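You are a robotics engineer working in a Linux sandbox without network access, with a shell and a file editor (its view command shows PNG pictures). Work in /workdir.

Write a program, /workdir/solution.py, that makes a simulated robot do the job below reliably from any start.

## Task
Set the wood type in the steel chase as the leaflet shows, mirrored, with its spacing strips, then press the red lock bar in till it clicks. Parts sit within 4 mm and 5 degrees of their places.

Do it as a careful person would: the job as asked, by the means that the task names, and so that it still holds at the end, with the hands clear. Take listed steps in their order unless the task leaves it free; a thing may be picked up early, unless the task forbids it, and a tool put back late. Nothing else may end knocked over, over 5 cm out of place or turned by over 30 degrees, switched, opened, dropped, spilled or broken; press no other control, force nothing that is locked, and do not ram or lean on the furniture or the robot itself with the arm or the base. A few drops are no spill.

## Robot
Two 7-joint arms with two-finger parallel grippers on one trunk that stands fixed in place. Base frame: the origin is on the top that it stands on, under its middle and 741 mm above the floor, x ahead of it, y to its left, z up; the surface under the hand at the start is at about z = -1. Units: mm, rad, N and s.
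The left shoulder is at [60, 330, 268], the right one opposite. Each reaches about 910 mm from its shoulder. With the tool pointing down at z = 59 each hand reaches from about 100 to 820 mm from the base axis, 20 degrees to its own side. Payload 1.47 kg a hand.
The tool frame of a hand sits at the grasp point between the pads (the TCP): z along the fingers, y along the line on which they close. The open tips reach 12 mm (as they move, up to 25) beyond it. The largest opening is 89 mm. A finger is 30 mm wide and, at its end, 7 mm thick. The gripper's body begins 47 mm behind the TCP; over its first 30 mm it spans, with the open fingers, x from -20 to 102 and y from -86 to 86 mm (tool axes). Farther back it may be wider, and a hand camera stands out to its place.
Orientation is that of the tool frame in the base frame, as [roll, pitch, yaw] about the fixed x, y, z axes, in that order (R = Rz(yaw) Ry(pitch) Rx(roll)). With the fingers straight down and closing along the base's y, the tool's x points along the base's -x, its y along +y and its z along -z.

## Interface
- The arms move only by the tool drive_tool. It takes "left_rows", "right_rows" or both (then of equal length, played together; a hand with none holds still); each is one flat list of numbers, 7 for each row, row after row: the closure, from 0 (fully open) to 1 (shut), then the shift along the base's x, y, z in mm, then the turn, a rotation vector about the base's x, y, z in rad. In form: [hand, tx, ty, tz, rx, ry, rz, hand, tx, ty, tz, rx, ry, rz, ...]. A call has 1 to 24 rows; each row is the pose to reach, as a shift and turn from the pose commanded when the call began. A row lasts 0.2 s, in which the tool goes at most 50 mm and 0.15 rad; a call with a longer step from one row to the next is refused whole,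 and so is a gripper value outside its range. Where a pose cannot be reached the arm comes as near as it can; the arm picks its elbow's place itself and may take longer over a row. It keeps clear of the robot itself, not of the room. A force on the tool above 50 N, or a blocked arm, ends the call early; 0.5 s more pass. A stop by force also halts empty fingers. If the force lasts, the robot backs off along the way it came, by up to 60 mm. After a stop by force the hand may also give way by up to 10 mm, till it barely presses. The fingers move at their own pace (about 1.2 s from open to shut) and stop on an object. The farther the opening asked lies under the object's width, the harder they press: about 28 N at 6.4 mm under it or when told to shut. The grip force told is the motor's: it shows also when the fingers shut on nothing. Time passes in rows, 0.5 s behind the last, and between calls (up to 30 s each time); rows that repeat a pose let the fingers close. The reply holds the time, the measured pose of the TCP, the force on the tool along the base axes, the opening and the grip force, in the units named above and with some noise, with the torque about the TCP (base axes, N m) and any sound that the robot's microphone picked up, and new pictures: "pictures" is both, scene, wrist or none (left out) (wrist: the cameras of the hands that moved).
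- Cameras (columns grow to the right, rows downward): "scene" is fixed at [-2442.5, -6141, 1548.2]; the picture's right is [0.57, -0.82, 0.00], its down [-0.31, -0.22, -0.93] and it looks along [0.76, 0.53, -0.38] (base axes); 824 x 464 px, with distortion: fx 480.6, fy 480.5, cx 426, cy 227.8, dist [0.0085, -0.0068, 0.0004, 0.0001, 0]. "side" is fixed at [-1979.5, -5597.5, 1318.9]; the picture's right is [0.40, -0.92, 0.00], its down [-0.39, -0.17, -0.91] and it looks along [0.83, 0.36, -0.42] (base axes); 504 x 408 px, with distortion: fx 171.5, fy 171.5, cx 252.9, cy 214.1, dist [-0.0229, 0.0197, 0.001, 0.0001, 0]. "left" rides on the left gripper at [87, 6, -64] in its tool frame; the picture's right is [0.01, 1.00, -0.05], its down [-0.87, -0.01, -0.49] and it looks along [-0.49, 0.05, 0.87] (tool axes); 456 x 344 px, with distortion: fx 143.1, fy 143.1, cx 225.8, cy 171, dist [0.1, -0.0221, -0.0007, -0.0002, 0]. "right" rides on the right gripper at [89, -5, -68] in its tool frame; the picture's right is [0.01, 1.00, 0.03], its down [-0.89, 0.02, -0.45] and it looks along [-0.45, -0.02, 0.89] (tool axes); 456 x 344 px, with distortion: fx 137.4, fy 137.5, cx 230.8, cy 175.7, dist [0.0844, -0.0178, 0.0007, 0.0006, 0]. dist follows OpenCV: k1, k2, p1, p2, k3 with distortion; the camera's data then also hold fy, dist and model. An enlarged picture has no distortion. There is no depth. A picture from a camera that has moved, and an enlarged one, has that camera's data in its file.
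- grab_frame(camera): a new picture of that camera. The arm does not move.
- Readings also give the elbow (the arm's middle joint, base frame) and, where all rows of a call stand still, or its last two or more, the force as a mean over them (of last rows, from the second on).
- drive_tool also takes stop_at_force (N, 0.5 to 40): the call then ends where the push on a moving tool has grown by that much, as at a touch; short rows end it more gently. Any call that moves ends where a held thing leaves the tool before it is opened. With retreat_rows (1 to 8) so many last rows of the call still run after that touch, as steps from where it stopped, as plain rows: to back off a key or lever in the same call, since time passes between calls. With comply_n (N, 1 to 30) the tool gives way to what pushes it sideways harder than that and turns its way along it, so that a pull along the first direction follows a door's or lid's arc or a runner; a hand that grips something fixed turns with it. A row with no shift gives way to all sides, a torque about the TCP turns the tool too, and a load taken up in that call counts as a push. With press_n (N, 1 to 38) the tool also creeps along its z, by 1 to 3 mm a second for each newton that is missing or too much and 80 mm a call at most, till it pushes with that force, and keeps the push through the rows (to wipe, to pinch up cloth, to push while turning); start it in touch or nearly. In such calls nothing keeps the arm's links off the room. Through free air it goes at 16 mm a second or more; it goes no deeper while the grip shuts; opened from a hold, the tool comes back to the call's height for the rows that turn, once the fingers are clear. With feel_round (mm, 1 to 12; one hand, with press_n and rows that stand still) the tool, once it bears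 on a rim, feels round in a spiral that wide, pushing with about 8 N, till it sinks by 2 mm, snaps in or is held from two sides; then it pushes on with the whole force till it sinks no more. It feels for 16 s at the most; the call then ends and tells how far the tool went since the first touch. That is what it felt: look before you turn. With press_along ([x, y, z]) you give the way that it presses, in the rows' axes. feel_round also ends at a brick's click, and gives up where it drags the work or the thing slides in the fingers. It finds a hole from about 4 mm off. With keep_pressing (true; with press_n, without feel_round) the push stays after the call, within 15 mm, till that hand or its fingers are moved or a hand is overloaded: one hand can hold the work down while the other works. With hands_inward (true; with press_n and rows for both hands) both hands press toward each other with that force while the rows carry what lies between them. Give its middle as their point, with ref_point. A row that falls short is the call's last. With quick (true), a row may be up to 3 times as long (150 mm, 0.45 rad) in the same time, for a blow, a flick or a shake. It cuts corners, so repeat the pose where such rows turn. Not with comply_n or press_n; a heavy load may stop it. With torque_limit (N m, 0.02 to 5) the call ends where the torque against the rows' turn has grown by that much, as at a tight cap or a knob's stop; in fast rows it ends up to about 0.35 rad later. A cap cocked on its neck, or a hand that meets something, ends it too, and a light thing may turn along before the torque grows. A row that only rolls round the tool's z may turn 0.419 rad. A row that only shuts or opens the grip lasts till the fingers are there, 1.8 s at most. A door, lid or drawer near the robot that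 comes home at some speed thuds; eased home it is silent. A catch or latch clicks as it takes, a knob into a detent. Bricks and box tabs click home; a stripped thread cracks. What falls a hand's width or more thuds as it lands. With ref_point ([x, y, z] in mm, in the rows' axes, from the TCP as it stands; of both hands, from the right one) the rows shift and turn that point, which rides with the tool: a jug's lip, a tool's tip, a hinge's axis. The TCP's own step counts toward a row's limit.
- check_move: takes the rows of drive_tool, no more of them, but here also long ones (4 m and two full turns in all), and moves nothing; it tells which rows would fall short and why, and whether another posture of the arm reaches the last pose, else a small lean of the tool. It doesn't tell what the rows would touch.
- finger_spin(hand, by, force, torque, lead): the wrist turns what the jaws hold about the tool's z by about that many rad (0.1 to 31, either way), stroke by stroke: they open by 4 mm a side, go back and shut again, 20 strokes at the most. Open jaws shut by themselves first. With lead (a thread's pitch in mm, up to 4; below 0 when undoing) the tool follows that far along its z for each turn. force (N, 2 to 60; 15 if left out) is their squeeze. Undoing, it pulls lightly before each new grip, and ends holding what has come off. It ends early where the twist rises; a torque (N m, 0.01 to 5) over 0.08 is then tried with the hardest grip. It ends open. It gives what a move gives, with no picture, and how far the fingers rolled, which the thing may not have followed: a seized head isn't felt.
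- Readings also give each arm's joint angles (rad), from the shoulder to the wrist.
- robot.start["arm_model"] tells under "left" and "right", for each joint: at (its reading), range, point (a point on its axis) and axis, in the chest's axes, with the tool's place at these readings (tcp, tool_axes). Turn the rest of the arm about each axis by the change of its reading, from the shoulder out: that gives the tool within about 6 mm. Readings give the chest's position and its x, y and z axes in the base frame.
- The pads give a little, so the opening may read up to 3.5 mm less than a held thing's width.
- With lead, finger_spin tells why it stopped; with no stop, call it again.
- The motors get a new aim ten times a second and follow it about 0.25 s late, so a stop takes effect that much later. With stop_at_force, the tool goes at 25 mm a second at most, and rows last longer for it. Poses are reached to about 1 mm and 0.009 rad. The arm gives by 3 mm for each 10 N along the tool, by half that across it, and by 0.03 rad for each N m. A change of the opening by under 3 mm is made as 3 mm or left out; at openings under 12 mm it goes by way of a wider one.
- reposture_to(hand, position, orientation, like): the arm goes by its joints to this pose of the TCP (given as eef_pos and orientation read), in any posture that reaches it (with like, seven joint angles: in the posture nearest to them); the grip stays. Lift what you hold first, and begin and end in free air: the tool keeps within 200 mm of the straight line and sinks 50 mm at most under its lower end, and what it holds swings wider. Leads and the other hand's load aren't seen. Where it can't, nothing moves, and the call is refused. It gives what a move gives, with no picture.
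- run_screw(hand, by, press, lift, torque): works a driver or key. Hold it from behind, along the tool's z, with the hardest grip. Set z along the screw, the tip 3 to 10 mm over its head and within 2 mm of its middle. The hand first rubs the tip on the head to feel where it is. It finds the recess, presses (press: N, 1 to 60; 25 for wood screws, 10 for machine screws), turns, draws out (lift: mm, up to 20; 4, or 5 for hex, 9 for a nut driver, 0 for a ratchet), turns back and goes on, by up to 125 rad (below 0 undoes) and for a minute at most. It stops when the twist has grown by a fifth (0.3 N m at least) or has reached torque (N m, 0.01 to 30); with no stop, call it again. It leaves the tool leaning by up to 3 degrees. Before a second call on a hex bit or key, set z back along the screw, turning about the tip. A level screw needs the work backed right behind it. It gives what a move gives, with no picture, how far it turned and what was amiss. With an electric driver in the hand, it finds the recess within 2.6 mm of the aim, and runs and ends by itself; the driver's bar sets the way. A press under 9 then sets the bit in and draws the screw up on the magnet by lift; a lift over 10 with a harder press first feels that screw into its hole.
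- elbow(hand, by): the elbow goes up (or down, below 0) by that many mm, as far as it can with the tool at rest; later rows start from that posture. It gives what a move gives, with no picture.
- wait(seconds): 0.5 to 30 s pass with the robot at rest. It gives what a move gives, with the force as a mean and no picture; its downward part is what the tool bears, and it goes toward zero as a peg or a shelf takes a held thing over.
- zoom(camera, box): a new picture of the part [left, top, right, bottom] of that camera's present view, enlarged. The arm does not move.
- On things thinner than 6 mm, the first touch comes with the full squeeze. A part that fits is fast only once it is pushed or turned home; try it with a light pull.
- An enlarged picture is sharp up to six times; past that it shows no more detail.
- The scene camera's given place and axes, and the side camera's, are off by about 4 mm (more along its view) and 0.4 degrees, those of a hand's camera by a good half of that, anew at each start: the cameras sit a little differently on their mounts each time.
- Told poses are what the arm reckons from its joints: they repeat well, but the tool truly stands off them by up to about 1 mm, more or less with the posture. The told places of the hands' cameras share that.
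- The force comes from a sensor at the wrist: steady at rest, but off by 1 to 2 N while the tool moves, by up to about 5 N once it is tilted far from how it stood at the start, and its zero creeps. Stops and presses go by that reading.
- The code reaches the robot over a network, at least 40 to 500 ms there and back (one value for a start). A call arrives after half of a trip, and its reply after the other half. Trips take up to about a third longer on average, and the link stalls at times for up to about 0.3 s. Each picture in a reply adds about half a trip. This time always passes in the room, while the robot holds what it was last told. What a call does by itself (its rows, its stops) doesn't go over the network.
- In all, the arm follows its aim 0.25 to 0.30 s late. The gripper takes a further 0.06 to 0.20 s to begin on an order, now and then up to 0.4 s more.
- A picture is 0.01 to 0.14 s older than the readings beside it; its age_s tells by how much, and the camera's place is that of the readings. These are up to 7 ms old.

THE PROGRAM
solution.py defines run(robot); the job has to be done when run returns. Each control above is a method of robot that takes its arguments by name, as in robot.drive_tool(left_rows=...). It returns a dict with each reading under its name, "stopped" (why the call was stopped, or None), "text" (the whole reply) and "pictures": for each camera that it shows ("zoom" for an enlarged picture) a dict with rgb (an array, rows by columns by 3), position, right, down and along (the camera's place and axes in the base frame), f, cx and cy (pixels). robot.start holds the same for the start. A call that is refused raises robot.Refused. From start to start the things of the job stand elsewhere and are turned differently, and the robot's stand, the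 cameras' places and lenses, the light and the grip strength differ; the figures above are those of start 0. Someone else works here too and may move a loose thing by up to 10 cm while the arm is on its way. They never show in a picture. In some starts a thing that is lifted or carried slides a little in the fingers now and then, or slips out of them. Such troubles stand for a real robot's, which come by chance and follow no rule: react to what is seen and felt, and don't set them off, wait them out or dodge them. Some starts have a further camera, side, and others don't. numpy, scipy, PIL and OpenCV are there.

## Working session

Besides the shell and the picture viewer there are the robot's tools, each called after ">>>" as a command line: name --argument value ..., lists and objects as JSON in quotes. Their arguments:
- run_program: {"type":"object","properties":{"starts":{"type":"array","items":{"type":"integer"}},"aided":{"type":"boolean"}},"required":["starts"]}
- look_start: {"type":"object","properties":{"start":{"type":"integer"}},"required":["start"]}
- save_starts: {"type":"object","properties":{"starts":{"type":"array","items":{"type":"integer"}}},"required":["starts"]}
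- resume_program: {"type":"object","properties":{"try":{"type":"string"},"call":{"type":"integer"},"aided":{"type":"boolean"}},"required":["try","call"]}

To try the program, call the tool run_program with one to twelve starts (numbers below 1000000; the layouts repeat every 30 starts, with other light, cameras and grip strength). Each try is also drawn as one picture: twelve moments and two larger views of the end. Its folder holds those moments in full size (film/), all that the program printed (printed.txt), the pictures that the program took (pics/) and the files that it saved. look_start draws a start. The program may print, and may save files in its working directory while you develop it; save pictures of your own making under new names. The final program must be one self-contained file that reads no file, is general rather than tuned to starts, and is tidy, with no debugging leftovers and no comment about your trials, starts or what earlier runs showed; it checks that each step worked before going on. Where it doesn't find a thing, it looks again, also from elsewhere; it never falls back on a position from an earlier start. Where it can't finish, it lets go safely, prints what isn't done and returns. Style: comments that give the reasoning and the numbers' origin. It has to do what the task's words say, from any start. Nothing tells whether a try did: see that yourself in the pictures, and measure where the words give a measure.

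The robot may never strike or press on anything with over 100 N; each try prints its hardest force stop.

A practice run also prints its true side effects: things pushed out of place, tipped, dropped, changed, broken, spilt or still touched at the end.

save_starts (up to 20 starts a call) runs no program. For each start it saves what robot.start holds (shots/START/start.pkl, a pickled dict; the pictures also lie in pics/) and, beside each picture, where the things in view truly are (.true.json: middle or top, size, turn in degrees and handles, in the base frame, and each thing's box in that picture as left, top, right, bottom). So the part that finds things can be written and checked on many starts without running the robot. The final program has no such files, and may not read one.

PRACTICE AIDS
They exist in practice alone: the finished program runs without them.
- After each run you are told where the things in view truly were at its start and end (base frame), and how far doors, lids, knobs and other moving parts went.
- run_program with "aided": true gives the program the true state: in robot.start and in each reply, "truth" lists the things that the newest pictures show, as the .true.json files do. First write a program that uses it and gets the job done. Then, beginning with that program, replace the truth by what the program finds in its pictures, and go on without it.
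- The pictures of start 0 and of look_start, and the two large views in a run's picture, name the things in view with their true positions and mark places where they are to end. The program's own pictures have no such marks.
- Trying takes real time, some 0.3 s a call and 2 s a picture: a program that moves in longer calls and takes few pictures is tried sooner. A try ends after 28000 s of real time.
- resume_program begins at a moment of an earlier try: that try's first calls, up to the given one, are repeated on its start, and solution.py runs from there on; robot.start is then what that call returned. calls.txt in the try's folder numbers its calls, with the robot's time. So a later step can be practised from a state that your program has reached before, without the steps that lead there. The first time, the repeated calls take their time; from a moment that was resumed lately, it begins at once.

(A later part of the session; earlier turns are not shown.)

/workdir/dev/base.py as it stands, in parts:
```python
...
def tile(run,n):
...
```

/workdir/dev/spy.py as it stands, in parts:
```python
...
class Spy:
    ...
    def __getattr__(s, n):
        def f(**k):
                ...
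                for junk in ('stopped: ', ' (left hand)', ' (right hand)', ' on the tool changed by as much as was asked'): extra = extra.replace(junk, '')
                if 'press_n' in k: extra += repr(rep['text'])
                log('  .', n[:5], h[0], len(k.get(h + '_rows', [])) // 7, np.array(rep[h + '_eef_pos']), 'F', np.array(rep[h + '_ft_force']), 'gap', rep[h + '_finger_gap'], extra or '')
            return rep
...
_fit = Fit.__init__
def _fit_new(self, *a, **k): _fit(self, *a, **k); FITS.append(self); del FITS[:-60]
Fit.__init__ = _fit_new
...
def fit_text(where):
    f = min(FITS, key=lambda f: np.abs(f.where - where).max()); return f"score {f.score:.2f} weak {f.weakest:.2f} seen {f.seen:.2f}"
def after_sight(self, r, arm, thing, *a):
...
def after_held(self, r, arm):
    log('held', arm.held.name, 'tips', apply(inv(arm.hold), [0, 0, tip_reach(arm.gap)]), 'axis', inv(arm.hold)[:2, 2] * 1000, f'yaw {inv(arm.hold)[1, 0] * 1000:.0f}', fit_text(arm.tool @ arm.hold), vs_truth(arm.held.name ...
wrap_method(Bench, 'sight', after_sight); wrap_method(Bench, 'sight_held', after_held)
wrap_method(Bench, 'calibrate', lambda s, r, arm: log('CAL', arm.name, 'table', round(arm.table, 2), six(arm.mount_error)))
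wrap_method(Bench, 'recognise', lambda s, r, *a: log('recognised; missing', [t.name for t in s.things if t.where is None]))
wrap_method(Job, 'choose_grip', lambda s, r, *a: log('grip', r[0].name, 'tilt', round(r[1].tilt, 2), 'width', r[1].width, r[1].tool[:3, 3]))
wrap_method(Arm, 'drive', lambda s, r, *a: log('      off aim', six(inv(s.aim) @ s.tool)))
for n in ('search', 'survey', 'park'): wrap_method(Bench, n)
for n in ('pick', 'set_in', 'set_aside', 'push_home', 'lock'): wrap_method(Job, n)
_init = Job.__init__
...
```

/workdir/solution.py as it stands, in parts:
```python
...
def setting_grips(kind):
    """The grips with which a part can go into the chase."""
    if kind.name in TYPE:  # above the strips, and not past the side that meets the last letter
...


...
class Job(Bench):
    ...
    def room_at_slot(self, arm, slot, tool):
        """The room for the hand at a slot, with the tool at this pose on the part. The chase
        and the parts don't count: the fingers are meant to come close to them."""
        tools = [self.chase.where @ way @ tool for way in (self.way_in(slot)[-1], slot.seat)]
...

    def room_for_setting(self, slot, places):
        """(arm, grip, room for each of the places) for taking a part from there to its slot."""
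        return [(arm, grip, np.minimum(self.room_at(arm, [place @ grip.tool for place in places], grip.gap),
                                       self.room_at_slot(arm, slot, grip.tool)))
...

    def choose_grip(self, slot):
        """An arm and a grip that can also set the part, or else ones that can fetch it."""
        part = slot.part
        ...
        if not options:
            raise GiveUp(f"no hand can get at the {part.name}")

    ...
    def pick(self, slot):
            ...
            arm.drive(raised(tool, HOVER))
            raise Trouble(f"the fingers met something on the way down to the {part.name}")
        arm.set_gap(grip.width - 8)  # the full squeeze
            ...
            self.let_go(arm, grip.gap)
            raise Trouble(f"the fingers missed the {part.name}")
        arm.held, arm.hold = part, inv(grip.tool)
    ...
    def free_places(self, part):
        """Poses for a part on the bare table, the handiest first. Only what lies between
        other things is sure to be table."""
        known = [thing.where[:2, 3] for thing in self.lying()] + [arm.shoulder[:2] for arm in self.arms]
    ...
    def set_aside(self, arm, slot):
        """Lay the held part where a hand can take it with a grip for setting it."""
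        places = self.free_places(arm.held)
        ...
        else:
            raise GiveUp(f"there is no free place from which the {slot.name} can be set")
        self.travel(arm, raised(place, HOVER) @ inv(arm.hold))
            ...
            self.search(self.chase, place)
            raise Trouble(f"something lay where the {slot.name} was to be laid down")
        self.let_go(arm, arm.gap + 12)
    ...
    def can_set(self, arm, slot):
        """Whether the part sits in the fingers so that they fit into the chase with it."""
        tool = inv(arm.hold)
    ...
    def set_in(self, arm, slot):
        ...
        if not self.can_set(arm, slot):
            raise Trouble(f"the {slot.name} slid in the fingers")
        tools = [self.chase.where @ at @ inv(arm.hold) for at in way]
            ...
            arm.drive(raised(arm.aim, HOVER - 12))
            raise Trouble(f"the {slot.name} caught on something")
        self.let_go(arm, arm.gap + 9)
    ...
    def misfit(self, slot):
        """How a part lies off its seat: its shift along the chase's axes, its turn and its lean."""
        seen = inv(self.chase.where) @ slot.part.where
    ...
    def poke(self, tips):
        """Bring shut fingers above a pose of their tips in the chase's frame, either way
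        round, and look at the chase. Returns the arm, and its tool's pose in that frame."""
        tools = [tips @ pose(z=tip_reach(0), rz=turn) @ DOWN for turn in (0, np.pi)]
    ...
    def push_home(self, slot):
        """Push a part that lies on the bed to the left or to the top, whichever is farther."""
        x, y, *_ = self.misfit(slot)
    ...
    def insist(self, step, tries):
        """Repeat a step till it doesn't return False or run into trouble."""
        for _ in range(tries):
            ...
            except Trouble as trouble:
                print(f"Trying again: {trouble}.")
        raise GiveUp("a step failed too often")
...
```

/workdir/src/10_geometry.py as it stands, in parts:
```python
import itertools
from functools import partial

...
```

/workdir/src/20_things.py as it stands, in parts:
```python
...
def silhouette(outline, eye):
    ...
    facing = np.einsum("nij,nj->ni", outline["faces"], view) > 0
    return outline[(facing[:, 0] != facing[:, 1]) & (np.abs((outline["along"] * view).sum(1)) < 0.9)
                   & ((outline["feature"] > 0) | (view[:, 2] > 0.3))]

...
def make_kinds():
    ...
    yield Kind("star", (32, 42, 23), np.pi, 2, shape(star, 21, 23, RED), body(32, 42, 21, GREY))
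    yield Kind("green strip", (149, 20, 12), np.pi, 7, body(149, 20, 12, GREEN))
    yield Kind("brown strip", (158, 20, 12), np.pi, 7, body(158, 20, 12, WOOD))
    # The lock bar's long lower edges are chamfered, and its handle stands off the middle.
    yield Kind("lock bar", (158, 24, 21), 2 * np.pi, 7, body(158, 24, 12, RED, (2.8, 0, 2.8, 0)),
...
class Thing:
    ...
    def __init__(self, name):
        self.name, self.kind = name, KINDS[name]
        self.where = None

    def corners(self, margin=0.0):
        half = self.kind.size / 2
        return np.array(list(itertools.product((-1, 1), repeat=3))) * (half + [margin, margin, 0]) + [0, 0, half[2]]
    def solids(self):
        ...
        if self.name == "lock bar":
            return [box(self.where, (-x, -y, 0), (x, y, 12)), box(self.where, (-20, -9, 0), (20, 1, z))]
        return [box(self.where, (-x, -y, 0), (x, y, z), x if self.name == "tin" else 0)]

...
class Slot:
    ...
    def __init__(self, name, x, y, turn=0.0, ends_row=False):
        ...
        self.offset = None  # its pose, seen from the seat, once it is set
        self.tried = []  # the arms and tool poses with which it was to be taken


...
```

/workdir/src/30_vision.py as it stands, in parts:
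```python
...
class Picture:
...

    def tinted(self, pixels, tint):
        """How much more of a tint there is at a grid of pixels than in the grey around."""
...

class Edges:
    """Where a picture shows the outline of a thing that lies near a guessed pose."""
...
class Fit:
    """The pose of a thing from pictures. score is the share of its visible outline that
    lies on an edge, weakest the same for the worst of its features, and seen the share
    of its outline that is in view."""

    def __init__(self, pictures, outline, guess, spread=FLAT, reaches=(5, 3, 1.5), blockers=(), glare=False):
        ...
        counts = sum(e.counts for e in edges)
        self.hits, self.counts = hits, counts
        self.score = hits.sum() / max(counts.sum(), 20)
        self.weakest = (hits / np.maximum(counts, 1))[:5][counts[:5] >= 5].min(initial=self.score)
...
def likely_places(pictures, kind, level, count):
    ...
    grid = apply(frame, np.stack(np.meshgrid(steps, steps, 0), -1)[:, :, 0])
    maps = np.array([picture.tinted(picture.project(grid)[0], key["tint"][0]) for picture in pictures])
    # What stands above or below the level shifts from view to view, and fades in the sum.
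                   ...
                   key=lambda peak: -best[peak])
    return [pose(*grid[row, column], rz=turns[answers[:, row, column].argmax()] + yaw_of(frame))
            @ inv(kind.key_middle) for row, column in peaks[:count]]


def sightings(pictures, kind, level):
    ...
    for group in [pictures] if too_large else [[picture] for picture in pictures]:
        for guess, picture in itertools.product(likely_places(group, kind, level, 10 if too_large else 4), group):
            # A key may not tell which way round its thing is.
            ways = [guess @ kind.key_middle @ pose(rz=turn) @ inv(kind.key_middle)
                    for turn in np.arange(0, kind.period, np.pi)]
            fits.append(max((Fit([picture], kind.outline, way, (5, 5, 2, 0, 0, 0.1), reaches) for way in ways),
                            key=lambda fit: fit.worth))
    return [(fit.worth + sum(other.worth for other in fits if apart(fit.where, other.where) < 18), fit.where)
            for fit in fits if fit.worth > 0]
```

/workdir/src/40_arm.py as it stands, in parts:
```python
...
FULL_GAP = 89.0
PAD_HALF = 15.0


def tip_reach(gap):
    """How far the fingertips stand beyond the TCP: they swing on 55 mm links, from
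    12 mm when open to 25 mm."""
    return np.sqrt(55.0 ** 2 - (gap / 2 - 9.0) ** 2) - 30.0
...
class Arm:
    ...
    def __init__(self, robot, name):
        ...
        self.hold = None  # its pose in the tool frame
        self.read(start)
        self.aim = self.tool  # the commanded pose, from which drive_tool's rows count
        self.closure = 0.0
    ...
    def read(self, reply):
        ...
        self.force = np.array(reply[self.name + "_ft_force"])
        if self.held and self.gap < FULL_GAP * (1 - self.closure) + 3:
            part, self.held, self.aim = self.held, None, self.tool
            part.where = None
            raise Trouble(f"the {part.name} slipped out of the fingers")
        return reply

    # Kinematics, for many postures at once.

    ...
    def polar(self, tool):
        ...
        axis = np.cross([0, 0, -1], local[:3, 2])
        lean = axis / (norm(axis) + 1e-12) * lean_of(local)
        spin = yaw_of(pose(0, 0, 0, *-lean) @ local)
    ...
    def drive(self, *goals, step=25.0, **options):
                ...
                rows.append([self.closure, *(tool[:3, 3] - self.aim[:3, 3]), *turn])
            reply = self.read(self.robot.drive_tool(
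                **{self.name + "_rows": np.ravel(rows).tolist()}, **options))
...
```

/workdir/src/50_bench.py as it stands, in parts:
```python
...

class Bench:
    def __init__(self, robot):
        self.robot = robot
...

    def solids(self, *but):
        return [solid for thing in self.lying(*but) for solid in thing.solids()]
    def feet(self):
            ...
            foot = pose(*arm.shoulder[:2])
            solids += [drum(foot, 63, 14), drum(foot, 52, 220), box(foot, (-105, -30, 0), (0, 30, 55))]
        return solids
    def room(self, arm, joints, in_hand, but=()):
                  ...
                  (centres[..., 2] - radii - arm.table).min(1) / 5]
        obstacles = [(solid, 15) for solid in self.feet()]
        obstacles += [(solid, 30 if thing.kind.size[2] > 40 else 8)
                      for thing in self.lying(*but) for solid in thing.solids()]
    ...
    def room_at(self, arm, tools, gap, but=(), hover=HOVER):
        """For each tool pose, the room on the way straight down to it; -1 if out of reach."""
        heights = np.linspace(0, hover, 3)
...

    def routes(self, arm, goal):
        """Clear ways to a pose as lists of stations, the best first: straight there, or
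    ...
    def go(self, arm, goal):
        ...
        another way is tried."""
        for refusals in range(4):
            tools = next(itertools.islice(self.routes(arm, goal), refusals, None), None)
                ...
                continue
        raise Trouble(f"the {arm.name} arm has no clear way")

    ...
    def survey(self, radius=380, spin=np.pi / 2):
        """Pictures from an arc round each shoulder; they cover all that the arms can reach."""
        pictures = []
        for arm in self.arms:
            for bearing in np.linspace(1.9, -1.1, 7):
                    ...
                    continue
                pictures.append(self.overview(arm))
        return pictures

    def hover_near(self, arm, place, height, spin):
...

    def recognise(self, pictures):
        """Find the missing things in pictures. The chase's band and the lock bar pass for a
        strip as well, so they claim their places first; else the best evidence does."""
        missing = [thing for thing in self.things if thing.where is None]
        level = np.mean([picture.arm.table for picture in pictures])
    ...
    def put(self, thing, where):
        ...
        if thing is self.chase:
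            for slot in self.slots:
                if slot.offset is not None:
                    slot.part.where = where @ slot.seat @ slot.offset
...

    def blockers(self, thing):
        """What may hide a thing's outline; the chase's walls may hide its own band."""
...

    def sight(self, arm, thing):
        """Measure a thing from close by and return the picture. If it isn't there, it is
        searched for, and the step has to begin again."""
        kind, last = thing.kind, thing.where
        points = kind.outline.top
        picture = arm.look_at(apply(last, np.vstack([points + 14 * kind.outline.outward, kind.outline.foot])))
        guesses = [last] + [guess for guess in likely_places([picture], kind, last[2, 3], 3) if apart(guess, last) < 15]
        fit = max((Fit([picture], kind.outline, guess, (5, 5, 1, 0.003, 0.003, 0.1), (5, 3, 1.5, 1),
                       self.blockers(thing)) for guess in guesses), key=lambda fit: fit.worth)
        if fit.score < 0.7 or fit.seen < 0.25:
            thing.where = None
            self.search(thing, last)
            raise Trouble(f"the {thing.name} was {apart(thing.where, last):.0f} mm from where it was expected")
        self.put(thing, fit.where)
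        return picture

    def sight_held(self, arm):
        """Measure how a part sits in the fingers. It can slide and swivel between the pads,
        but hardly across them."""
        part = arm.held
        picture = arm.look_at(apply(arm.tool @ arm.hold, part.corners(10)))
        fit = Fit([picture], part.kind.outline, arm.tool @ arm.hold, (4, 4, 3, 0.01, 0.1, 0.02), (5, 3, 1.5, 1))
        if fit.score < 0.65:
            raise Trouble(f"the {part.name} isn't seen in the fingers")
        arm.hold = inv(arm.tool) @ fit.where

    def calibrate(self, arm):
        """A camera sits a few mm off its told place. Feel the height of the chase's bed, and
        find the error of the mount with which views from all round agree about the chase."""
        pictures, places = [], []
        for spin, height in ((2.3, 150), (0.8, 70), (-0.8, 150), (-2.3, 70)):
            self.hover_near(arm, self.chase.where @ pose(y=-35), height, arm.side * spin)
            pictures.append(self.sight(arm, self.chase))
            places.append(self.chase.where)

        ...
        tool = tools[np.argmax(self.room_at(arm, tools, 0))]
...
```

```bash
cd /workdir && python - <<'EOF'
import sys; sys.path.insert(0,'dev')
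from sub import *
T='src/20_things.py'
sub(T,'''    return outline[(facing[:, 0] != facing[:, 1]) & (np.abs((outline["along"] * view).sum(1)) < 0.9)
                   & ((outline["feature"] > 0) | (view[:, 2] > 0.3))]''','''    from_above = (np.cross(outline["faces"][:, 0], outline["along"]) * view).sum(1) > 0.3
    return outline[(facing[:, 0] != facing[:, 1]) & (np.abs((outline["along"] * view).sum(1)) < 0.9)
                   & ((outline["feature"] > 0) | from_above)]''')
sub(T,'''box(self.where, (-20, -9, 0), (20, 1, z))]
''','''box(self.where, (-20, -10, 0), (20, 2, z))]
        if self.name in TYPE:  # the body; the thin face hides next to nothing
            z -= 2
''')
sub(T,'''        self.where = None

''','''        self.where = None
        self.confirmed = False  # a search has just found it where a single view had not

''')
sub(T,'''        self.tried = []  # the arms and tool poses with which it was to be taken
''','''        self.catches = 0  # how often the part has caught on its way in
''')

V='src/30_vision.py'
between(V,'''    def tinted(self, pixels, tint):''','''class Edges''','''    def tinted(self, tint):
        """How much more of a tint there is at each pixel than in the grey around."""
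        return np.clip((self.rgb @ np.float32(tint) - self.light * float(sum(tint))) / (self.light + 15), -0.5, 0.5)


''')
sub(V,'''picture.tinted(picture.project(grid)[0], key["tint"][0]) for picture in pictures])''','''picture.sample(picture.project(grid)[0], picture.tinted(key["tint"][0]))
                     for picture in pictures])''')
sub(V,'''    return [pose(*grid[row, column], rz=turns[answers[:, row, column].argmax()] + yaw_of(frame))
            @ inv(kind.key_middle) for row, column in peaks[:count]]
''','''    # A key may not tell which way round its thing is.
    return [[pose(*grid[row, column], rz=turns[answers[:, row, column].argmax()] + yaw_of(frame) + half)
             @ inv(kind.key_middle) for half in np.arange(0, kind.period, np.pi)] for row, column in peaks[:count]]


def likely_poses(pictures, kind, seeds, place, solids):
    """Poses in any attitude at which the pictures are most like a part that has fallen near
    a place, outside the solids. Random poses are varied for as long as that makes their
    outlines more tinted inside and less outside. That finds the body; its 24 ways up
    and the seeds then compete in the same manner."""
    rng = np.random.default_rng(0)
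    outline = moved(kind.outline[::3], inv(kind.middle))
    points, faces = outline["point"], outline["faces"]
    on_body = outline["feature"] > 0
    tints, which = np.unique(outline["tint"], axis=0, return_inverse=True)
    images = [cv2.GaussianBlur(np.dstack([picture.tinted(tint) for tint in tints[[0, -1]]]), (0, 0), 1.5)
              for picture in pictures]
    inner = np.array(list(itertools.product((-1, 0, 1), repeat=3))) * (kind.size / 2 - 4)
    levers = np.sqrt((kind.size ** 2).sum() - kind.size ** 2) / 2

    def placed(poses, local):
        return local @ poses[:, :3, :3].transpose(0, 2, 1) + poses[:, None, :3, 3]

    def rate(poses, depth):
        outward = np.where(on_body[:, None], depth * faces.sum(1), kind.grain * faces[:, 0])
        sides = [placed(poses, points + sign * outward) for sign in (-1, 1)]
        total = 0
        for picture, image in zip(pictures, images):
            eyes = np.einsum("nji,nj->ni", poses[:, :3, :3], picture.camera[:3, 3] - poses[:, :3, 3])
            first, second = (eyes @ faces[:, i].T > (faces[:, i] * points).sum(1) for i in (0, 1))
            shows = (first != second) & (on_body | (eyes[:, 2:] > points[:, 2]))
            inside, outside = (picture.sample(picture.project(side)[0], image) for side in sides)
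            step = np.nan_to_num(inside - outside)[:, np.arange(len(points)), which.ravel()]
            total += (np.where((outline["tint"] == GREY).all(1), np.abs(step), step) * shows).mean(1)
        inside = placed(poses, inner)
        sunk = np.min([box_distance(inside, solid) for solid in solids], 0) < 0
        return total / len(pictures) - 0.2 * sunk.mean(1)

    def shaken(poses, shift, turn):
        changes = np.tile(np.eye(4), (len(poses), 1, 1))
        changes[:, :3, :3] = Rotation.from_rotvec(rng.normal(size=(len(poses), 3)) * turn).as_matrix()
        changes[:, :3, 3] = rng.normal(size=(len(poses), 3)) * shift
        return poses @ changes

    def best(poses, depth, count):
        rates = np.concatenate([rate(some, depth) for some in np.array_split(poses, len(poses) // 1000 + 1)])
        return poses[np.argsort(-rates)[:count]]

    def climb(poses, scatters):
        for scatter in scatters:
            sizes = np.tile(np.linspace(0, scatter, 30), len(poses))[:, None]
            trials = shaken(poses.repeat(30, 0), sizes, sizes / levers)
            poses = trials[rate(trials, 1 + scatter / 2).reshape(-1, 30).argmax(1) + 30 * np.arange(len(poses))]
        return poses

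    poses = shaken(np.tile(raised(place, 22), (12000, 1, 1)), (55, 55, 8), (0, 0, 9))
    poses = shaken(shaken(poses, 0, (0, (25 / levers[1]) ** 2, 0)), 0, (9, 0, 0))  # long parts don't stand on end
    poses = best(climb(best(poses, 7, 40), (10, 10, 8, 6, 5, 4, 3)), 2, 2)
    ways = [found @ pose(0, 0, 0, *way) for found in poses for way in Rotation.create_group("O").as_rotvec()]
    poses = climb(np.array(ways + [seed @ kind.middle for seed in seeds]), (5, 5, 4, 4, 3, 3, 2, 2, 1))
    return list(best(poses, 1.5, 8) @ inv(kind.middle))
''')
between(V,'''        for guess, picture in itertools.product(''','''            fits.append(max(''','''        for ways, picture in itertools.product(likely_places(group, kind, level, 10 if too_large else 4), group):
''')
sub(V,'''        self.hits, self.counts = hits, counts
''','''        self.evidence = 2 * hits.sum() - counts.sum()
''')
sub(V,'''    lies on an edge, weakest the same for the worst of its features, and seen the share
    of its outline that is in view."""''','''    lies on an edge, weakest the same for the worst of its features, evidence the count of
    hits less misses, and seen the share of its outline that is in the best view."""''')

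A='src/40_arm.py'
sub(A,'''        self.read(start)
''','''        self.clicked = False  # whether a catch was heard while this arm worked
        self.mishaps = []  # tool poses that were refused or met something
        self.read(start)
''')
sub(A,'''        if self.held and self.gap < FULL_GAP * (1 - self.closure) + 3:
''','''        self.clicked |= any(sound in str(reply.get("heard")) for sound in ("snap", "click"))
        if self.held and (self.gap < FULL_GAP * (1 - self.closure) + 3 or "left the tool" in str(reply["stopped"])):
''')
sub(A,'lean_of(local)','lean_of(local @ DOWN)')
between(A,'''            reply = self.read(self.robot.drive_tool(''','''        return reply

    def reposture''','''            reply = self.read(self.robot.drive_tool(**{self.name + "_rows": np.ravel(rows).tolist()}, **options))
            self.aim, tools = tools[len(rows) - 1], tools[len(rows):]
            miss = inv(self.aim) @ self.tool
            if reply["stopped"]:
                self.aim = self.tool
                break
            if "press_n" in options:
                self.aim = raised(self.tool, -GIVE * self.force[2])
            elif norm(miss[:3, 3]) > 8 + GIVE * norm(self.force) or norm(rotvec(miss)) > 0.05:
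                self.aim = self.tool
                raise Trouble(f"the {self.name} arm fell short of a pose")
''')
sub(A,'''PAD_HALF = 15.0
''','''PAD_HALF = 15.0
GIVE = 0.3  # mm that the arm gives along the tool for each N
# Steps per row of 0.2 s. A stop comes 0.3 s late, so speed sets how hard a touch is.
DESCENT = 2.4  # where nothing should be in the way
FEELING = 0.5  # where a touch is expected
''')

B='src/50_bench.py'
sub(B,'''class Bench:
''','''def way_up(tool, height=HOVER):
    """Two poses by which the tool rises: back along its fingers, then straight up."""
    back = tool @ pose(z=-min(height, 25))
    return back, raised(back, tool[2, 3] + height - back[2, 3])


class Bench:
''')
sub(B,'''    def solids(self, *but):''','''    def filled(self):
        return [slot for slot in self.slots if slot.offset is not None]

    def holder(self):
        return next((arm for arm in self.arms if arm.held), None)

    def solids(self, *but):''')
sub(B,'drum(foot, 52, 220)','drum(foot, 58, 220)')
sub(B,'''        obstacles = [(solid, 15) for solid in self.feet()]
''','''        # The robot refuses to bring a hand nearer to the other arm's column than this.
        obstacles = [(solid, 15) for solid in (*self.feet(), drum(pose(*other.shoulder[:2]), 95, 360))]
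''')
between(B,'''        """For each tool pose, the room on the way straight down''','''    def routes(''','''        """For each tool pose, the room on the way down to it: -1 if it is out of reach, and
        less for each mishap at a like pose, so that another one is tried."""
        tools = np.array(tools)
        joints, good = arm.solve([(tool, *way_up(tool, hover)) for tool in tools])
        good = good.reshape(-1, 3).all(1) & (tools[:, 2, 2] < -0.4)
        result = np.full(len(tools), -1.0)
        if good.any():
            rooms = self.room(arm, joints[good.repeat(3)], hand_balls(gap), but)
            result[good] = rooms.reshape(-1, 3).min(1).clip(None, 1)
        for mishap in arm.mishaps:
            unlike = norm((tools - mishap)[:, :2, 3], axis=1) / 60 + norm(rotvec(inv(mishap) @ tools), axis=1) / 0.5
            result *= np.where(unlike < 1, 0.6, 1)
        return result

''')
sub(B,'for refusals in range(4):','for refusals in range(3):')
sub(B,'''        raise Trouble(f"the {arm.name} arm has no clear way")''','''        arm.mishaps += [goal] * 2
        raise Trouble(f"the {arm.name} arm has no clear way")''')
sub(B,'''        """Pictures from an arc round each shoulder; they cover all that the arms can reach."""''','''        """Look from an arc round each shoulder; that covers all that the arms can reach."""''')
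sub(B,'''                pictures.append(self.overview(arm))
        return pictures
''','''                pictures.append(self.overview(arm))
        self.recognise(pictures)
''')
between(B,'''    def recognise(self, pictures):''','''        missing = [''','''    def viewer(self, place):
        """The arm that is best placed to look at a place; changing arms takes time."""
        return self.holder() or min(self.arms, key=lambda arm: abs(apart(place, pose(*arm.shoulder)) - 430)
                                    + 200 * (arm is not self.busy))

    def look_round(self, place):
        """Views of a place from three sides; from lower down if a held part could fall."""
        arm, pictures = self.viewer(place), []
        for spin in sorted((-2.1, 0, 2.1), reverse=bool(arm.polar(arm.aim)[3] > 0)):
            with suppress(Trouble):
                self.hover_near(arm, place, 110 if arm.held else 170, spin)
                pictures.append(self.overview(arm))
        if not pictures:
            raise Trouble("no hand could get a view")
        return pictures

    def recognise(self, pictures):
        """Find the missing things in pictures, and those that are plainly no longer where
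        they lay. The chase's band and the lock bar pass for a strip as well, so they claim
        their places first; else the best evidence does."""
        for thing in self.lying(self.chase, *(slot.part for slot in self.filled())):
            fits = [Fit([picture], thing.kind.outline, thing.where, blockers=self.blockers(thing), glare=True)
                    for picture in pictures]
            if thing.kind.size[2] < 40 and max(f.seen for f in fits) > 0.8 and max(f.score for f in fits) < 0.3:
                thing.where = None
''')
between(B,'''            for slot in self.slots:
                if slot.offset is not None:''','''    def blockers(''','''            for slot in self.filled():
                slot.part.where = where @ slot.seat @ slot.offset

    def in_chase(self, thing, where):
        return thing in self.parts and all(np.abs(inv(self.chase.where) @ where)[:2, 3] < (90, 75))

    def settled(self, thing, where):
        """A pose that is nearly flat on the table or on the bed, put exactly there."""
        if thing.name.endswith("strip") and lean_of(where) > np.pi / 2:  # either face may be up
            where = where @ pose(z=thing.kind.size[2], rx=np.pi)
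        level = self.busy.table + BED * self.in_chase(thing, where)
        if np.abs(apply(where, thing.corners())[:, 2] - thing.corners()[:, 2] - level).max() > 4.5:
            return where
        return pose(*(where @ thing.kind.middle)[:2, 3], level, rz=yaw_of(where))

    def outline_of(self, thing, where):
        """What shows well of a thing. The bed mirrors the sides of type and its neighbours
        are wood too, so there its face counts alone. What is set helps to place the chase."""
        if thing is self.chase:
            return np.concatenate([thing.kind.outline] + [moved(slot.part.kind.first, slot.seat @ slot.offset)
                                                          for slot in self.filled() if slot.name != "brown strip"])
        flat_type = thing.name in TYPE and lean_of(where) < 0.2
        return thing.kind.first if flat_type and self.in_chase(thing, where) else thing.kind.outline

    def measure(self, pictures, thing, guesses, spread=(5, 5, 0.7, 0.003, 0.003, 0.1), reaches=(5, 3, 1.5, 1)):
        """The best fit of a thing in close pictures."""
        blockers = self.blockers(thing)
        return max((Fit(pictures, self.outline_of(thing, guess), guess, spread, reaches, blockers, glare=True)
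                    for guess in guesses), key=lambda fit: fit.evidence)

    def inspect(self, thing, place):
        """Look for a thing round a place; a part may lie any way up, and on other things.
        True if it is found in the middle of the views."""
        pictures = self.look_round(place)
        kind, table = thing.kind, self.busy.table
        guesses = [pose(*place[:2, 3], table, rz=yaw_of(place))]
        for height in (0,) if thing is self.chase else (2, 14, 26):
            guesses += sum(likely_places(pictures, kind, table + height, 4), [])
        if thing is not self.chase:
            solids = [box(pose(), (-2000, -2000, -200), (2000, 2000, table))]
            solids += [solid for solid in self.solids(thing) if box_distance(place[:3, 3], solid) < 300]
            guesses = likely_poses(pictures, kind, guesses, guesses[0], solids)
            guesses = [guess for guess in guesses
                       if min(box_distance((guess @ kind.middle)[:3, 3], solid) for solid in solids) > 0]
        thing.where = None
        if guesses:
            fit = self.measure(pictures, thing, guesses, (5, 5, 5, 0.1, 0.1, 0.1), (4, 2.5, 1.5, 1))
            if fit.score > 0.6 and fit.evidence > 15:
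                self.put(thing, self.settled(thing, fit.where))
        central = thing.where is not None and apart(thing.where, place) < 70
        self.recognise(pictures)
        return central

    def search(self, thing, near):
        """Look for a lost thing round a place, all over the table, and farther round."""
        close, *farther = (partial(self.inspect, thing, pose(*shift) @ near) for shift in ((0, 0), *ring(4, 100)))
        thing.where = None
        for look in (close, self.survey, *farther, partial(self.survey, 300, -np.pi / 2)):
            with suppress(Trouble):
                if not look() and thing.where is not None:
                    self.inspect(thing, thing.where)
            if thing.where is not None:
                return
        raise GiveUp(f"the {thing.name} is nowhere to be seen")

''')
between(B,'''    def sight(self, arm, thing):''','''    def calibrate(''','''    def sight(self, arm, thing):
        """Measure a thing from where the hand is, and return the picture. If it doesn't show
        there, it is searched for, and the step has to begin again."""
        kind, last = thing.kind, self.settled(thing, thing.where)
        outline = self.outline_of(thing, last)
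        picture = arm.look_at(apply(last, outline["point"] + 14 * outline["faces"][:, 0]))
        fit = self.measure([picture], thing, [last], reaches=(2.5, 1.5, 1))
        if fit.score < 0.9 or fit.weakest < 0.7:
            places = sum(likely_places([picture], kind, last[2, 3], 3), [last])
            wider = self.measure([picture], thing, [place for place in places if apart(place, last) < 15])
            if wider.evidence > fit.evidence + 8:
                fit = wider
        confirmed, thing.confirmed = thing.confirmed, False
        if fit.score > 0.7:
            turns = round(wrap(yaw_of(last) - yaw_of(fit.where)) / kind.period)
            self.put(thing, fit.where @ pose(rz=turns * kind.period))
        elif not confirmed:
            self.search(thing, last)
            thing.confirmed = apart(thing.where, last) < 3
            raise Trouble(f"the {thing.name} had to be looked for")
        return picture

    def sight_held(self, arm):
        """Measure how a part sits in the fingers; it can slide and swivel between the pads."""
        part, pads = arm.held, arm.tool @ pose(z=tip_reach(arm.gap) - 5)
        hold = inv(pads) @ arm.tool @ arm.hold
        picture = arm.look_at(apply(pads @ hold, part.corners(10)))
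        fits = []
        for swivel in np.array([0, -1, 1, -2, 2]) * 14 / part.kind.size.max():
            fits.append(Fit([picture], moved(part.kind.outline, hold), pads @ pose(ry=swivel),
                            (4, 2, 3, 0.01, 0.1, 0.02), (5, 3, 1.5, 1), glare=True))
            if fits[-1].score > 0.9:
                break
        fit = max(fits, key=lambda fit: fit.evidence)
        if fit.score > 0.6:
            arm.hold = inv(arm.tool) @ fit.where @ hold

''')
sub(B,'''        pictures, places = [], []
''','''        pictures = []
''')
sub(B,'''            places.append(self.chase.where)
''','')
between(B,'''        arm.drive(tool)
''','''        arm.read(self.robot.wait''','''        touched = (arm.drive(tool, step=DESCENT, stop_at_force=5)["stopped"]
                   or arm.drive(raised(tool, -26), step=FEELING, stop_at_force=3)["stopped"])
''')
sub(B,'BED + 20 + tip_reach(0)','BED + 13 + tip_reach(0)')
sub('src/10_geometry.py','from functools','from contextlib import suppress\nfrom functools')
EOF
cat > src/60_job.py <<'EOF'


# --------------------------------------------------------------------------------------
# The job
# --------------------------------------------------------------------------------------

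class Grip:
    """A way to take a part: the tool's pose in the part's frame, the width gripped and the
    opening before. tips is the middle between the fingertips, at the height of their
    lowest corner."""

    def __init__(self, tips, width, turn, tilt=0.0, slack=13):
        self.tips, self.width, self.gap = tips, width, width + slack
        self.tool = (raised(pose(*tips, rz=turn), PAD_HALF * abs(np.sin(tilt)))
                     @ pose(ry=tilt) @ DOWN @ pose(z=-tip_reach(width - 2)))


def setting_grips(kind):
    """The grips with which a part can go into the chase."""
    if kind.name in TYPE:  # above the strips, and not past the side that meets the last letter
        tips, width, slack = (max(0, PAD_HALF + 1.5 - kind.size[0] / 2), 0, 13.5), 42, 13
    elif kind.name == "lock bar":  # so high on its handle that the fingers' backs clear the type
        tips, width, slack = (0, -4, 15), 12, 8
    else:
        tips, width, slack = (0, 0, 3), 20, 13
    return [Grip(tips, width, turn, slack=slack) for turn in (0, np.pi)]


def fetching_grips(kind):
    """Grips to bring a part out from where no setting grip can take it: leaning ones for
    the robot's foot or for type on its side, narrow, high and offset ones for a crowd."""
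    length, depth, _ = kind.size
    if kind.name in TYPE:
        sides = [((depth, length)[quarter % 2], quarter * np.pi / 2) for quarter in range(4)]
        leaning, upright = [(0, 0, 6)], [(x, 0, z) for x in (0, -8, 8) for z in (6, 14.5)]
    else:
        sides = [(depth, 0), (depth, np.pi)]
        leaning, upright = [(x, 0, 3) for x in (0, -35, 35)], [(x, 0, 3) for x in range(-45, 46, 15)]
    return ([Grip(tips, *side, tilt) for side in sides for tips in leaning for tilt in np.arange(-7, 6) * 0.15]
            + [Grip(apply(pose(rz=side[1]), tips), *side, slack=6) for side in sides for tips in upright])


class Job(Bench):
    # Taking and laying down.

    def room_at_slot(self, arm, slot, tool):
        """The room for the hand at a slot, with the tool at this pose on the part. The chase
        and the parts don't count: the fingers are meant to come close to them."""
        tools = [self.chase.where @ way @ tool for way in (self.way_in(slot)[-1], slot.seat)]
        return self.room_at(arm, tools, 50, [self.chase, *self.parts]).min()

    def room_for_setting(self, slot, places):
        """(arm, grip, room for each of the places) for taking a part from there to its slot.
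        On the lock bar's handle the fingers just fit beside the set type."""
        but = [slot.part, *(other.part for other in self.filled() if slot.name == "lock bar")]
        return [(arm, grip, np.minimum(self.room_at(arm, [place @ grip.tool for place in places], grip.gap, but),
                                       self.room_at_slot(arm, slot, grip.tool)))
                for arm in self.arms for grip in setting_grips(slot.part.kind)]

    def choose_grip(self, slot):
        """An arm and a grip that can also set the part, or else ones that can fetch it."""
        part = slot.part
        options = [(apart(part.where, pose(*arm.shoulder)) / 2000 + 0.2 * (arm is not self.busy) - room[0], arm, grip)
                   for arm, grip, room in self.room_for_setting(slot, [part.where]) if room[0] > TIGHT]
        if not options:
            for gap, grips in itertools.groupby(fetching_grips(part.kind), key=lambda grip: grip.gap):
                grips = list(grips)
                tools = [part.where @ grip.tool for grip in grips]
                options += [(lean_of(tool @ DOWN) + norm(grip.tips[:2]) / 120 + grip.tips[2] / 40 - room, arm, grip)
                            for arm in self.arms
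                            for grip, tool, room in zip(grips, tools, self.room_at(arm, tools, gap)) if room > TIGHT]
        if options:
            return min(options, key=lambda option: option[0])[1:]
        # The map may be out of date, or every grip may have failed by bad luck.
        for arm in self.arms:
            arm.mishaps.clear()
        self.search(part, part.where)
        raise Trouble(f"no hand can get at the {part.name}")

    def pick(self, slot):
        part = slot.part
        arm, grip = self.choose_grip(slot)
        planned = part.where @ grip.tool
        if grip.gap < arm.gap:
            arm.set_gap(grip.gap)
        self.travel(arm, way_up(planned)[1])
        arm.set_gap(grip.gap)
        self.sight(arm, part)
        tool = part.where @ grip.tool
        rooms = self.room_at(arm, [tool, planned], grip.gap)
        if angle_between(tool, planned) > 0.5 or rooms[0] < min(TIGHT, rooms[1]) - 0.1:
            raise Trouble(f"the {part.name} lies otherwise than it seemed")
        back, above = way_up(tool)
        if arm.drive(raised(above, -8), back, tool, step=DESCENT, stop_at_force=6)["stopped"]:
            arm.mishaps.append(tool)
            arm.drive(back, above, step=12)
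            raise Trouble(f"the fingers met something on the way down to the {part.name}")
        arm.set_gap(grip.width - 8)  # the full squeeze
        if abs(arm.gap - grip.width + 1) > 3.5:
            self.let_go(arm, max(grip.gap, arm.gap + 6))
            raise Trouble(f"the fingers missed the {part.name}")
        arm.held, arm.hold = part, inv(grip.tool)
        arm.drive(back, above, step=12)
        self.sight_held(arm)

    def let_go(self, arm, gap):
        if arm.held:
            arm.held.where = arm.tool @ arm.hold
        arm.held = None
        arm.set_gap(gap)
        arm.drive(*way_up(arm.aim), step=12)

    def free_places(self, part):
        """Poses for a part on the bare table, the handiest first. Only what lies between
        other things is sure to be table."""
        known = [thing.where[:2, 3] for thing in self.lying()] + [arm.shoulder[:2] for arm in self.arms]
        hull = cv2.convexHull(np.float32(known))
        places = [pose(x, y, self.busy.table, rz=turn * np.pi / 4)
                  for x in range(100, 600, 25) for y in range(-600, 601, 25) for turn in range(8)
                  if cv2.pointPolygonTest(hull, (x, y), True) > 20]
        points = np.array([apply(place, part.balls()[:, :3]) for place in places])
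        free = np.min([box_distance(points, solid).min(1) for solid in self.solids() + self.feet()], 0) - 4
        costs = [apart(place, self.busy.aim) + apart(place, self.chase.where) / 2 - 8 * min(space, 40)
                 for place, space in zip(places, free)]
        return [places[i] for i in np.argsort(costs) if free[i] > 12]

    def set_aside(self, arm):
        """Lay the held part where a hand can take it with a grip for setting it."""
        slot = next(slot for slot in self.slots if slot.part is arm.held)
        places = self.free_places(arm.held)
        for some in (places[i:i + 60] for i in range(0, len(places), 60)):
            rooms = np.minimum(self.room_at(arm, [raised(place, 2) @ inv(arm.hold) for place in some], arm.gap + 12),
                               np.max([room for *_, room in self.room_for_setting(slot, some)], 0))
            if rooms.max() > 2 * TIGHT:
                place = some[np.argmax(np.minimum(rooms, 0.55))]
                break
        else:
            raise GiveUp(f"there is no free place from which the {slot.name} can be set")
        self.travel(arm, raised(place, HOVER) @ inv(arm.hold))
        self.sight_held(arm)
        tool = place @ inv(arm.hold)
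        arm.drive(raised(tool, HOVER - 8), raised(tool, 1), step=DESCENT, stop_at_force=5)
        if arm.tool[2, 3] > tool[2, 3] + 8:
            arm.mishaps += [tool] * 2
            arm.drive(raised(tool, HOVER), step=12)
            self.recognise(self.look_round(place))
            raise Trouble(f"something lay where the {slot.name} was to be laid down")
        self.let_go(arm, arm.gap + 12)

    # Setting.

    def way_in(self, slot):
        """The poses, in the chase's frame, through which a part goes in. The play is hardly
        more than the arm's scatter, so a part comes down clear of its neighbours and then
        slides up to them; where it fills a gap, it finds one side first."""
        def at(x, y, z):
            return pose(x, y, z) @ slot.seat

        over = RIM - BED + 2
        if slot.name in TYPE and not slot.ends_row:
            return [at(3, -3, 27), at(3, -3, 2), at(-0.6, 0.6, 2), at(-0.3, 0.3, 1)]
        if slot.name in TYPE:  # rubbing on the last letter does no harm, but the wall would stop it
            return [at(4, -3, 27), at(4, -3, over), at(-0.8, -3, over), at(0.4, -3, over),
                    at(0.4, -3, 2), at(0.9, 0.6, 2), at(0.9, 0.3, 1)]

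        # Long parts go in with one end dipped, strips with room for a finger beside them.
        length = KINDS[slot.name].size[0]
        play, lane = {"green strip": (1, at(20, 0, 0)), "brown strip": (2, at(0, -20, 0)),
                      "lock bar": (2, at(0, -1, 0))}[slot.name]

        def dipped(clear, z, slope, y=0.0):
            return lane @ pose(clear - (length + play) / 2, y, z, ry=-slope) @ pose(length / 2)

        way = [dipped(4, 8, 0.06), dipped(-0.8, 8, 0.06), dipped(-0.8, 8, 0), dipped(play / 2, 8, 0)]
        if slot.name == "lock bar":  # it passes the type first, and rests 1.5 mm high on its catch
            return [dipped(4, 27, 0.06, -3), dipped(4, over, 0.06, -3), dipped(4, over, 0.06, 1.5),
                    dipped(4, over, 0.06), *way, dipped(play / 2, 2.5, 0)]
        return [dipped(4, 27, 0.06), *way, dipped(play / 2, 1, 0)]

    def can_set(self, arm, slot):
        """Whether the part sits in the fingers so that they fit into the chase with it."""
        tool = inv(arm.hold)
        tips = apply(tool, [(x, 0, tip_reach(arm.gap)) for x in (-PAD_HALF, PAD_HALF)])
        fits = arm.held is slot.part and lean_of(tool @ DOWN) < 0.12 and abs(tool[1, 1]) > 0.9
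        if slot.name in TYPE:
            fits &= tips[:, 2].min() > 11 and tips[:, 0].min() > -slot.part.kind.size[0] / 2 - 1
        elif slot.name == "lock bar":
            fits &= tips[:, 2].min() > 12
        return fits and self.room_at_slot(arm, slot, tool) > TIGHT / 2

    def set_in(self, arm, slot):
        way = self.way_in(slot)
        above = raised(way[0], HOVER - BED - way[0][2, 3])
        self.travel(arm, self.chase.where @ above @ inv(arm.hold))
        self.sight(arm, self.chase)
        self.sight_held(arm)
        if not self.can_set(arm, slot):
            raise Trouble(f"the {slot.name} slid in the fingers")
        above, *tools = (self.chase.where @ at @ inv(arm.hold) for at in (above, *way))
        arm.drive(*tools, step=DESCENT, stop_at_force=14)
        if arm.tool[2, 3] > tools[-1][2, 3] + 5:
            arm.drive(raised(arm.aim, above[2, 3] - arm.aim[2, 3]), step=8)
            slot.catches += 1
            if slot.catches % 2 == 0:
                self.review()
            raise Trouble(f"the {slot.name} caught on something")
        self.let_go(arm, arm.gap + 7)

    def misfit(self, slot):
        """How a part lies off its seat: its shift along the chase's axes, its turn and its lean."""
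        seen = inv(self.chase.where) @ slot.part.where
        folds = 2 * np.pi / slot.part.kind.period
        return *(seen - slot.seat)[:3, 3], wrap((yaw_of(seen) - yaw_of(slot.seat)) * folds) / folds, lean_of(seen)

    def remedy(self, slot):
        """What a measured part still needs; None if it is within the 2 mm of play and 3 degrees
        of its seat, which leaves room to the 4 mm and 5 degrees that are asked for."""
        x, y, z, turn, lean = self.misfit(slot)
        if not (-4 < x < 28 and -28 < y < 4) or abs(z) > 3.5 or abs(turn) > 0.2 or lean > 0.04:
            return self.pick
        if slot.name == "lock bar":
            return self.pick if max(x, -y) > 4 else None
        return self.push_home if x > 2.2 or y < -2.2 or abs(turn) > 0.055 else None

    def poke(self, tips):
        """Bring shut fingers above a pose of their tips in the chase's frame, either way
        round, and look at the chase. Returns the arm, and its tool's pose in that frame."""
        tools = [tips @ pose(z=tip_reach(0), rz=turn) @ DOWN for turn in (0, np.pi)]
        options = []
        for arm in self.arms:
            rooms = self.room_at(arm, self.chase.where @ tools, 0, [self.chase, *self.parts])
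            options += [(room + 0.3 * (arm is self.busy) - 0.05 * angle_between(arm.aim, self.chase.where @ tool),
                         arm, tool) for tool, room in zip(tools, rooms)]
        _, arm, tool = max(options, key=lambda option: option[0])
        arm.set_gap(0)
        self.travel(arm, self.chase.where @ raised(tool, HOVER))
        self.sight(arm, self.chase)
        return arm, tool

    def push_home(self, slot):
        """Push a part that lies on the bed to the left or to the top, whichever is farther."""
        x, y, *_ = self.misfit(slot)
        leftward = x > -y if slot.name in TYPE and not slot.ends_row else slot.name == "green strip"
        axis, way = (0, np.array([-1, 0, 0])) if leftward else (1, np.array([0, 1, 0]))
        lies = inv(self.chase.where) @ slot.part.where
        back, home = (min(apply(where, slot.part.corners()) @ way) for where in (lies, slot.seat))
        tips = pose(*lies[:2, 3], RIM + 2.5 if slot.name in TYPE else BED + 6, rz=(np.pi / 2, 0)[axis])
        tips[axis, 3] = (back - 11) * way[axis]  # a finger is 7 thick, and comes down 4 clear
        arm, tool = self.poke(tips)

        def along(length, height=0):
            return self.chase.where @ pose(*way * length + [0, 0, height]) @ tool

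        if not arm.drive(along(0, HOVER - 8), along(0), step=DESCENT, stop_at_force=6)["stopped"]:
            length = home - back + 4
            if not arm.drive(along(length - 2), step=DESCENT, stop_at_force=6)["stopped"]:
                arm.drive(along(length + 4), step=FEELING, stop_at_force=6)
            length = min(length, (inv(self.chase.where) @ arm.tool - tool)[:3, 3] @ way)
            arm.drive(along(length - 4), step=5)
            slot.part.where = self.chase.where @ pose(*way * max(length - 4, 0)) @ lies
        arm.drive(raised(arm.aim, HOVER + 10))

    def advance(self, slot):
        """Do the next thing that a slot needs. True once its part is seen on its seat."""
        arm, part = self.holder(), slot.part
        if arm and self.can_set(arm, slot):
            self.set_in(arm, slot)
        elif arm:
            self.set_aside(arm)
        elif part.where is None:
            self.search(part, self.busy.aim)
        elif apart(part.where, self.chase.where @ slot.seat) > 40:
            self.pick(slot)
        else:
            if apart(self.busy.aim, part.where) > 45:
                arm = self.viewer(part.where)
                self.hover_near(arm, part.where, 110, np.clip(arm.polar(arm.aim)[3], -2.1, 2.1))
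            self.sight(self.busy, self.chase)
            self.sight(self.busy, part)
            remedy = self.remedy(slot)
            if remedy:
                remedy(slot)
            else:
                slot.offset = inv(self.chase.where @ slot.seat) @ part.where
        return slot.offset is not None

    def fill(self, slot):
        if slot.part is None:  # of two like parts, the nearer one
            taken = [other.part for other in self.slots]
            slot.part = min((part for part in self.parts if part.name == slot.name and part not in taken),
                            key=lambda part: np.inf if part.where is None else apart(part.where, self.chase.where))
        self.insist(partial(self.advance, slot), 30, f"the {slot.name} could not be set")

    def review(self):
        """Measure all that is set once more, and put right what has shifted. The last part
        comes first, since pushing it takes the others along."""
        pictures = self.look_round(self.chase.where)
        fit = self.measure(pictures, self.chase, [self.chase.where], reaches=(2.5, 1.5, 1))
        if fit.score < 0.6:
            self.search(self.chase, self.chase.where)
            raise Trouble("the chase had to be looked for")
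        self.put(self.chase, fit.where)
        shifted = []
        for slot in self.filled():
            fit = self.measure(pictures, slot.part, [slot.part.where])
            if slot.name in TYPE and fit.seen > 0.5:  # strips show little between the type
                slot.part.where = fit.where
                slot.offset = inv(self.chase.where @ slot.seat) @ fit.where
                if fit.score < 0.6 or self.remedy(slot):
                    slot.offset = None
                    shifted.append(slot)
        for slot in reversed(shifted):
            self.fill(slot)

    def lock(self):
        """Press on the lock bar's handle with shut fingers. True once the click was heard."""
        slot = self.slots[-1]
        arm, tool = self.poke(slot.seat @ pose(*slot.offset[:2, 3]) @ pose(0, -4, 21))
        tool = self.chase.where @ tool
        if not arm.drive(raised(tool, HOVER - 8), raised(tool, 6), step=DESCENT, stop_at_force=6)["stopped"]:
            arm.drive(raised(tool, -3), step=FEELING, stop_at_force=3)
            if arm.tool[2, 3] > tool[2, 3] - 2:
                arm.drive(*[arm.aim] * 15, press_n=38)  # a catch takes up to about 35 N
                if not arm.clicked:
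                    arm.drive(raised(arm.aim, -GIVE * (45 - arm.force[2])), step=FEELING)
        arm.drive(raised(tool, HOVER), step=8)
        return any(arm.clicked for arm in self.arms)

    # The whole.

    def insist(self, step, tries, failure):
        """Repeat a step till it doesn't return False or run into trouble."""
        for _ in range(tries):
            try:
                if step() is not False:
                    return
            except (Trouble, self.robot.Refused) as trouble:
                print(f"Trying again: {trouble}.")
        raise GiveUp(failure)

    def make_ready(self):
        """Take both hands up and to their sides, and find everything."""
        for arm in self.arms:
            arm.drive(raised(arm.aim, max(ALOFT - arm.aim[2, 3], 0)), step=45)
        for arm in sorted(self.arms, key=lambda arm: -arm.side * arm.aim[1, 3]):
            self.park(arm)
        self.survey()
        if any(thing.where is None for thing in self.things):
            self.survey(300, -np.pi / 2)
        return self.chase.where is not None

    def work(self):
        self.insist(self.make_ready, 3, "the chase is nowhere to be seen")
        for arm in self.arms[::-1]:
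            self.insist(partial(self.calibrate, arm), 5, f"the {arm.name} camera could not be calibrated")
        for thing in self.lying():
            thing.where[2, 3] = self.busy.table
        for slot in self.slots[:-1]:
            self.fill(slot)
        self.insist(self.review, 3, "the forme could not be checked")
        self.fill(self.slots[-1])
        self.insist(self.lock, 4, "the lock bar did not click")

    def stand_down(self):
        """Lay down what is held, if need be right where it is, and take the hands clear."""
        arm = self.holder()
        if arm and self.chase.where is not None:
            with suppress(Trouble, GiveUp):
                self.set_aside(arm)
        if arm and arm.held:
            with suppress(Trouble):
                height = apply(arm.tool @ arm.hold, arm.held.corners())[:, 2].min() - arm.table
                arm.drive(raised(arm.aim, -height), step=DESCENT, stop_at_force=4)
                self.let_go(arm, arm.gap + 7)
        if self.busy:
            with suppress(Trouble):
                self.park(self.busy)


def run(robot):
    job = Job(robot)
    try:
        job.work()
        print("The forme is set, and the lock bar has clicked.")
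    except GiveUp as reason:
        undone = [f"set the {slot.name}" for slot in job.slots if slot.offset is None] + ["lock the forme"]
        print(f"Giving up: {reason}. Still to do: {', '.join(undone)}.")
    finally:
        job.stand_down()
EOF
python - <<'EOF'
import sys; sys.path.insert(0,'dev')
from sub import *
S='dev/spy.py'
sub(S,"'tilt', round(r[1].tilt, 2), 'width', r[1].width, r[1].tool[:3, 3]))","'tilt', round(lean_of(r[1].tool @ DOWN), 2), 'width', r[1].width, 'gap', r[1].gap, np.array(r[1].tips)))")
sub(S,"('search', 'survey', 'park')","('search', 'survey', 'park', 'inspect')")
sub(S,"'push_home', 'lock')","'push_home', 'lock', 'review', 'stand_down')")
sub(S,"wrap_method(Bench, 'sight', after_sight)","""def after_inspect(self, r, thing, place):
    f = LASTM[0]
    log('inspected', thing.name, r, six(thing.where) if thing.where is not None else 'NONE', f'lean {lean_of(f.where):.2f} score {f.score:.2f} ev {f.evidence} seen {f.seen:.2f}', vs_truth(thing.name, f.where))
LASTM = [None]
wrap_method(Bench, 'measure', lambda s, r, *a: LASTM.__setitem__(0, r))
wrap_method(Bench, 'inspect', after_inspect)
wrap_method(Job, 'review', lambda s, r: log('REVIEWED', *[f'{x.name[0]}{s.misfit(x)[0]:+.1f}{s.misfit(x)[1]:+.1f}' for x in s.filled()]))
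wrap_method(Bench, 'sight', after_sight)""")
sub(S,"key=lambda f: np.abs(f.where - where).max())","key=lambda f: np.abs(f.where - where)[:3, 3].max())")
sub(S,"fit_text(arm.tool @ arm.hold)","fit_text(max(FITS[-HELD[0]:], key=lambda f: f.evidence).where)")
sub(S,"def _fit_new(self, *a, **k): _fit(self, *a, **k); FITS.append(self);","HELD = [0]\n_look = Arm.look_at\ndef _look_new(self, p): HELD[0] = 0; return _look(self, p)\nArm.look_at = _look_new\ndef _fit_new(self, *a, **k): _fit(self, *a, **k); FITS.append(self); HELD[0] += 1;")
sub(S,"                if 'press_n' in k: extra += repr(rep['text'])\n","")
sub(S,"wrap_method(Arm, 'drive', lambda s, r, *a: log('      off aim', six(inv(s.aim) @ s.tool)))\n","""_round = Bench.look_round
def _round_new(self, place):
    pics = _round(self, place)
    pickle.dump(dict(place=place, n=STATE['n'], arm=self.busy.name, count=len(pics), table=self.busy.table, error=self.busy.mount_error, gap=self.busy.gap, truth=TRUTH.get('now'),
                     wheres=[t.where if t is not self.busy.held else None for t in self.things], slots=[(self.things.index(x.part) if x.part else None, x.offset) for x in self.slots]), open(f"round{STATE['n']}.pkl", 'wb'))
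    return pics
Bench.look_round = _round_new
""")
EOF
dev/build.sh dev/spy.py && python -m pyflakes solution.py 2>&1 | head
```

```text
1634 solution.py
python3.13: No module named pyflakes
```

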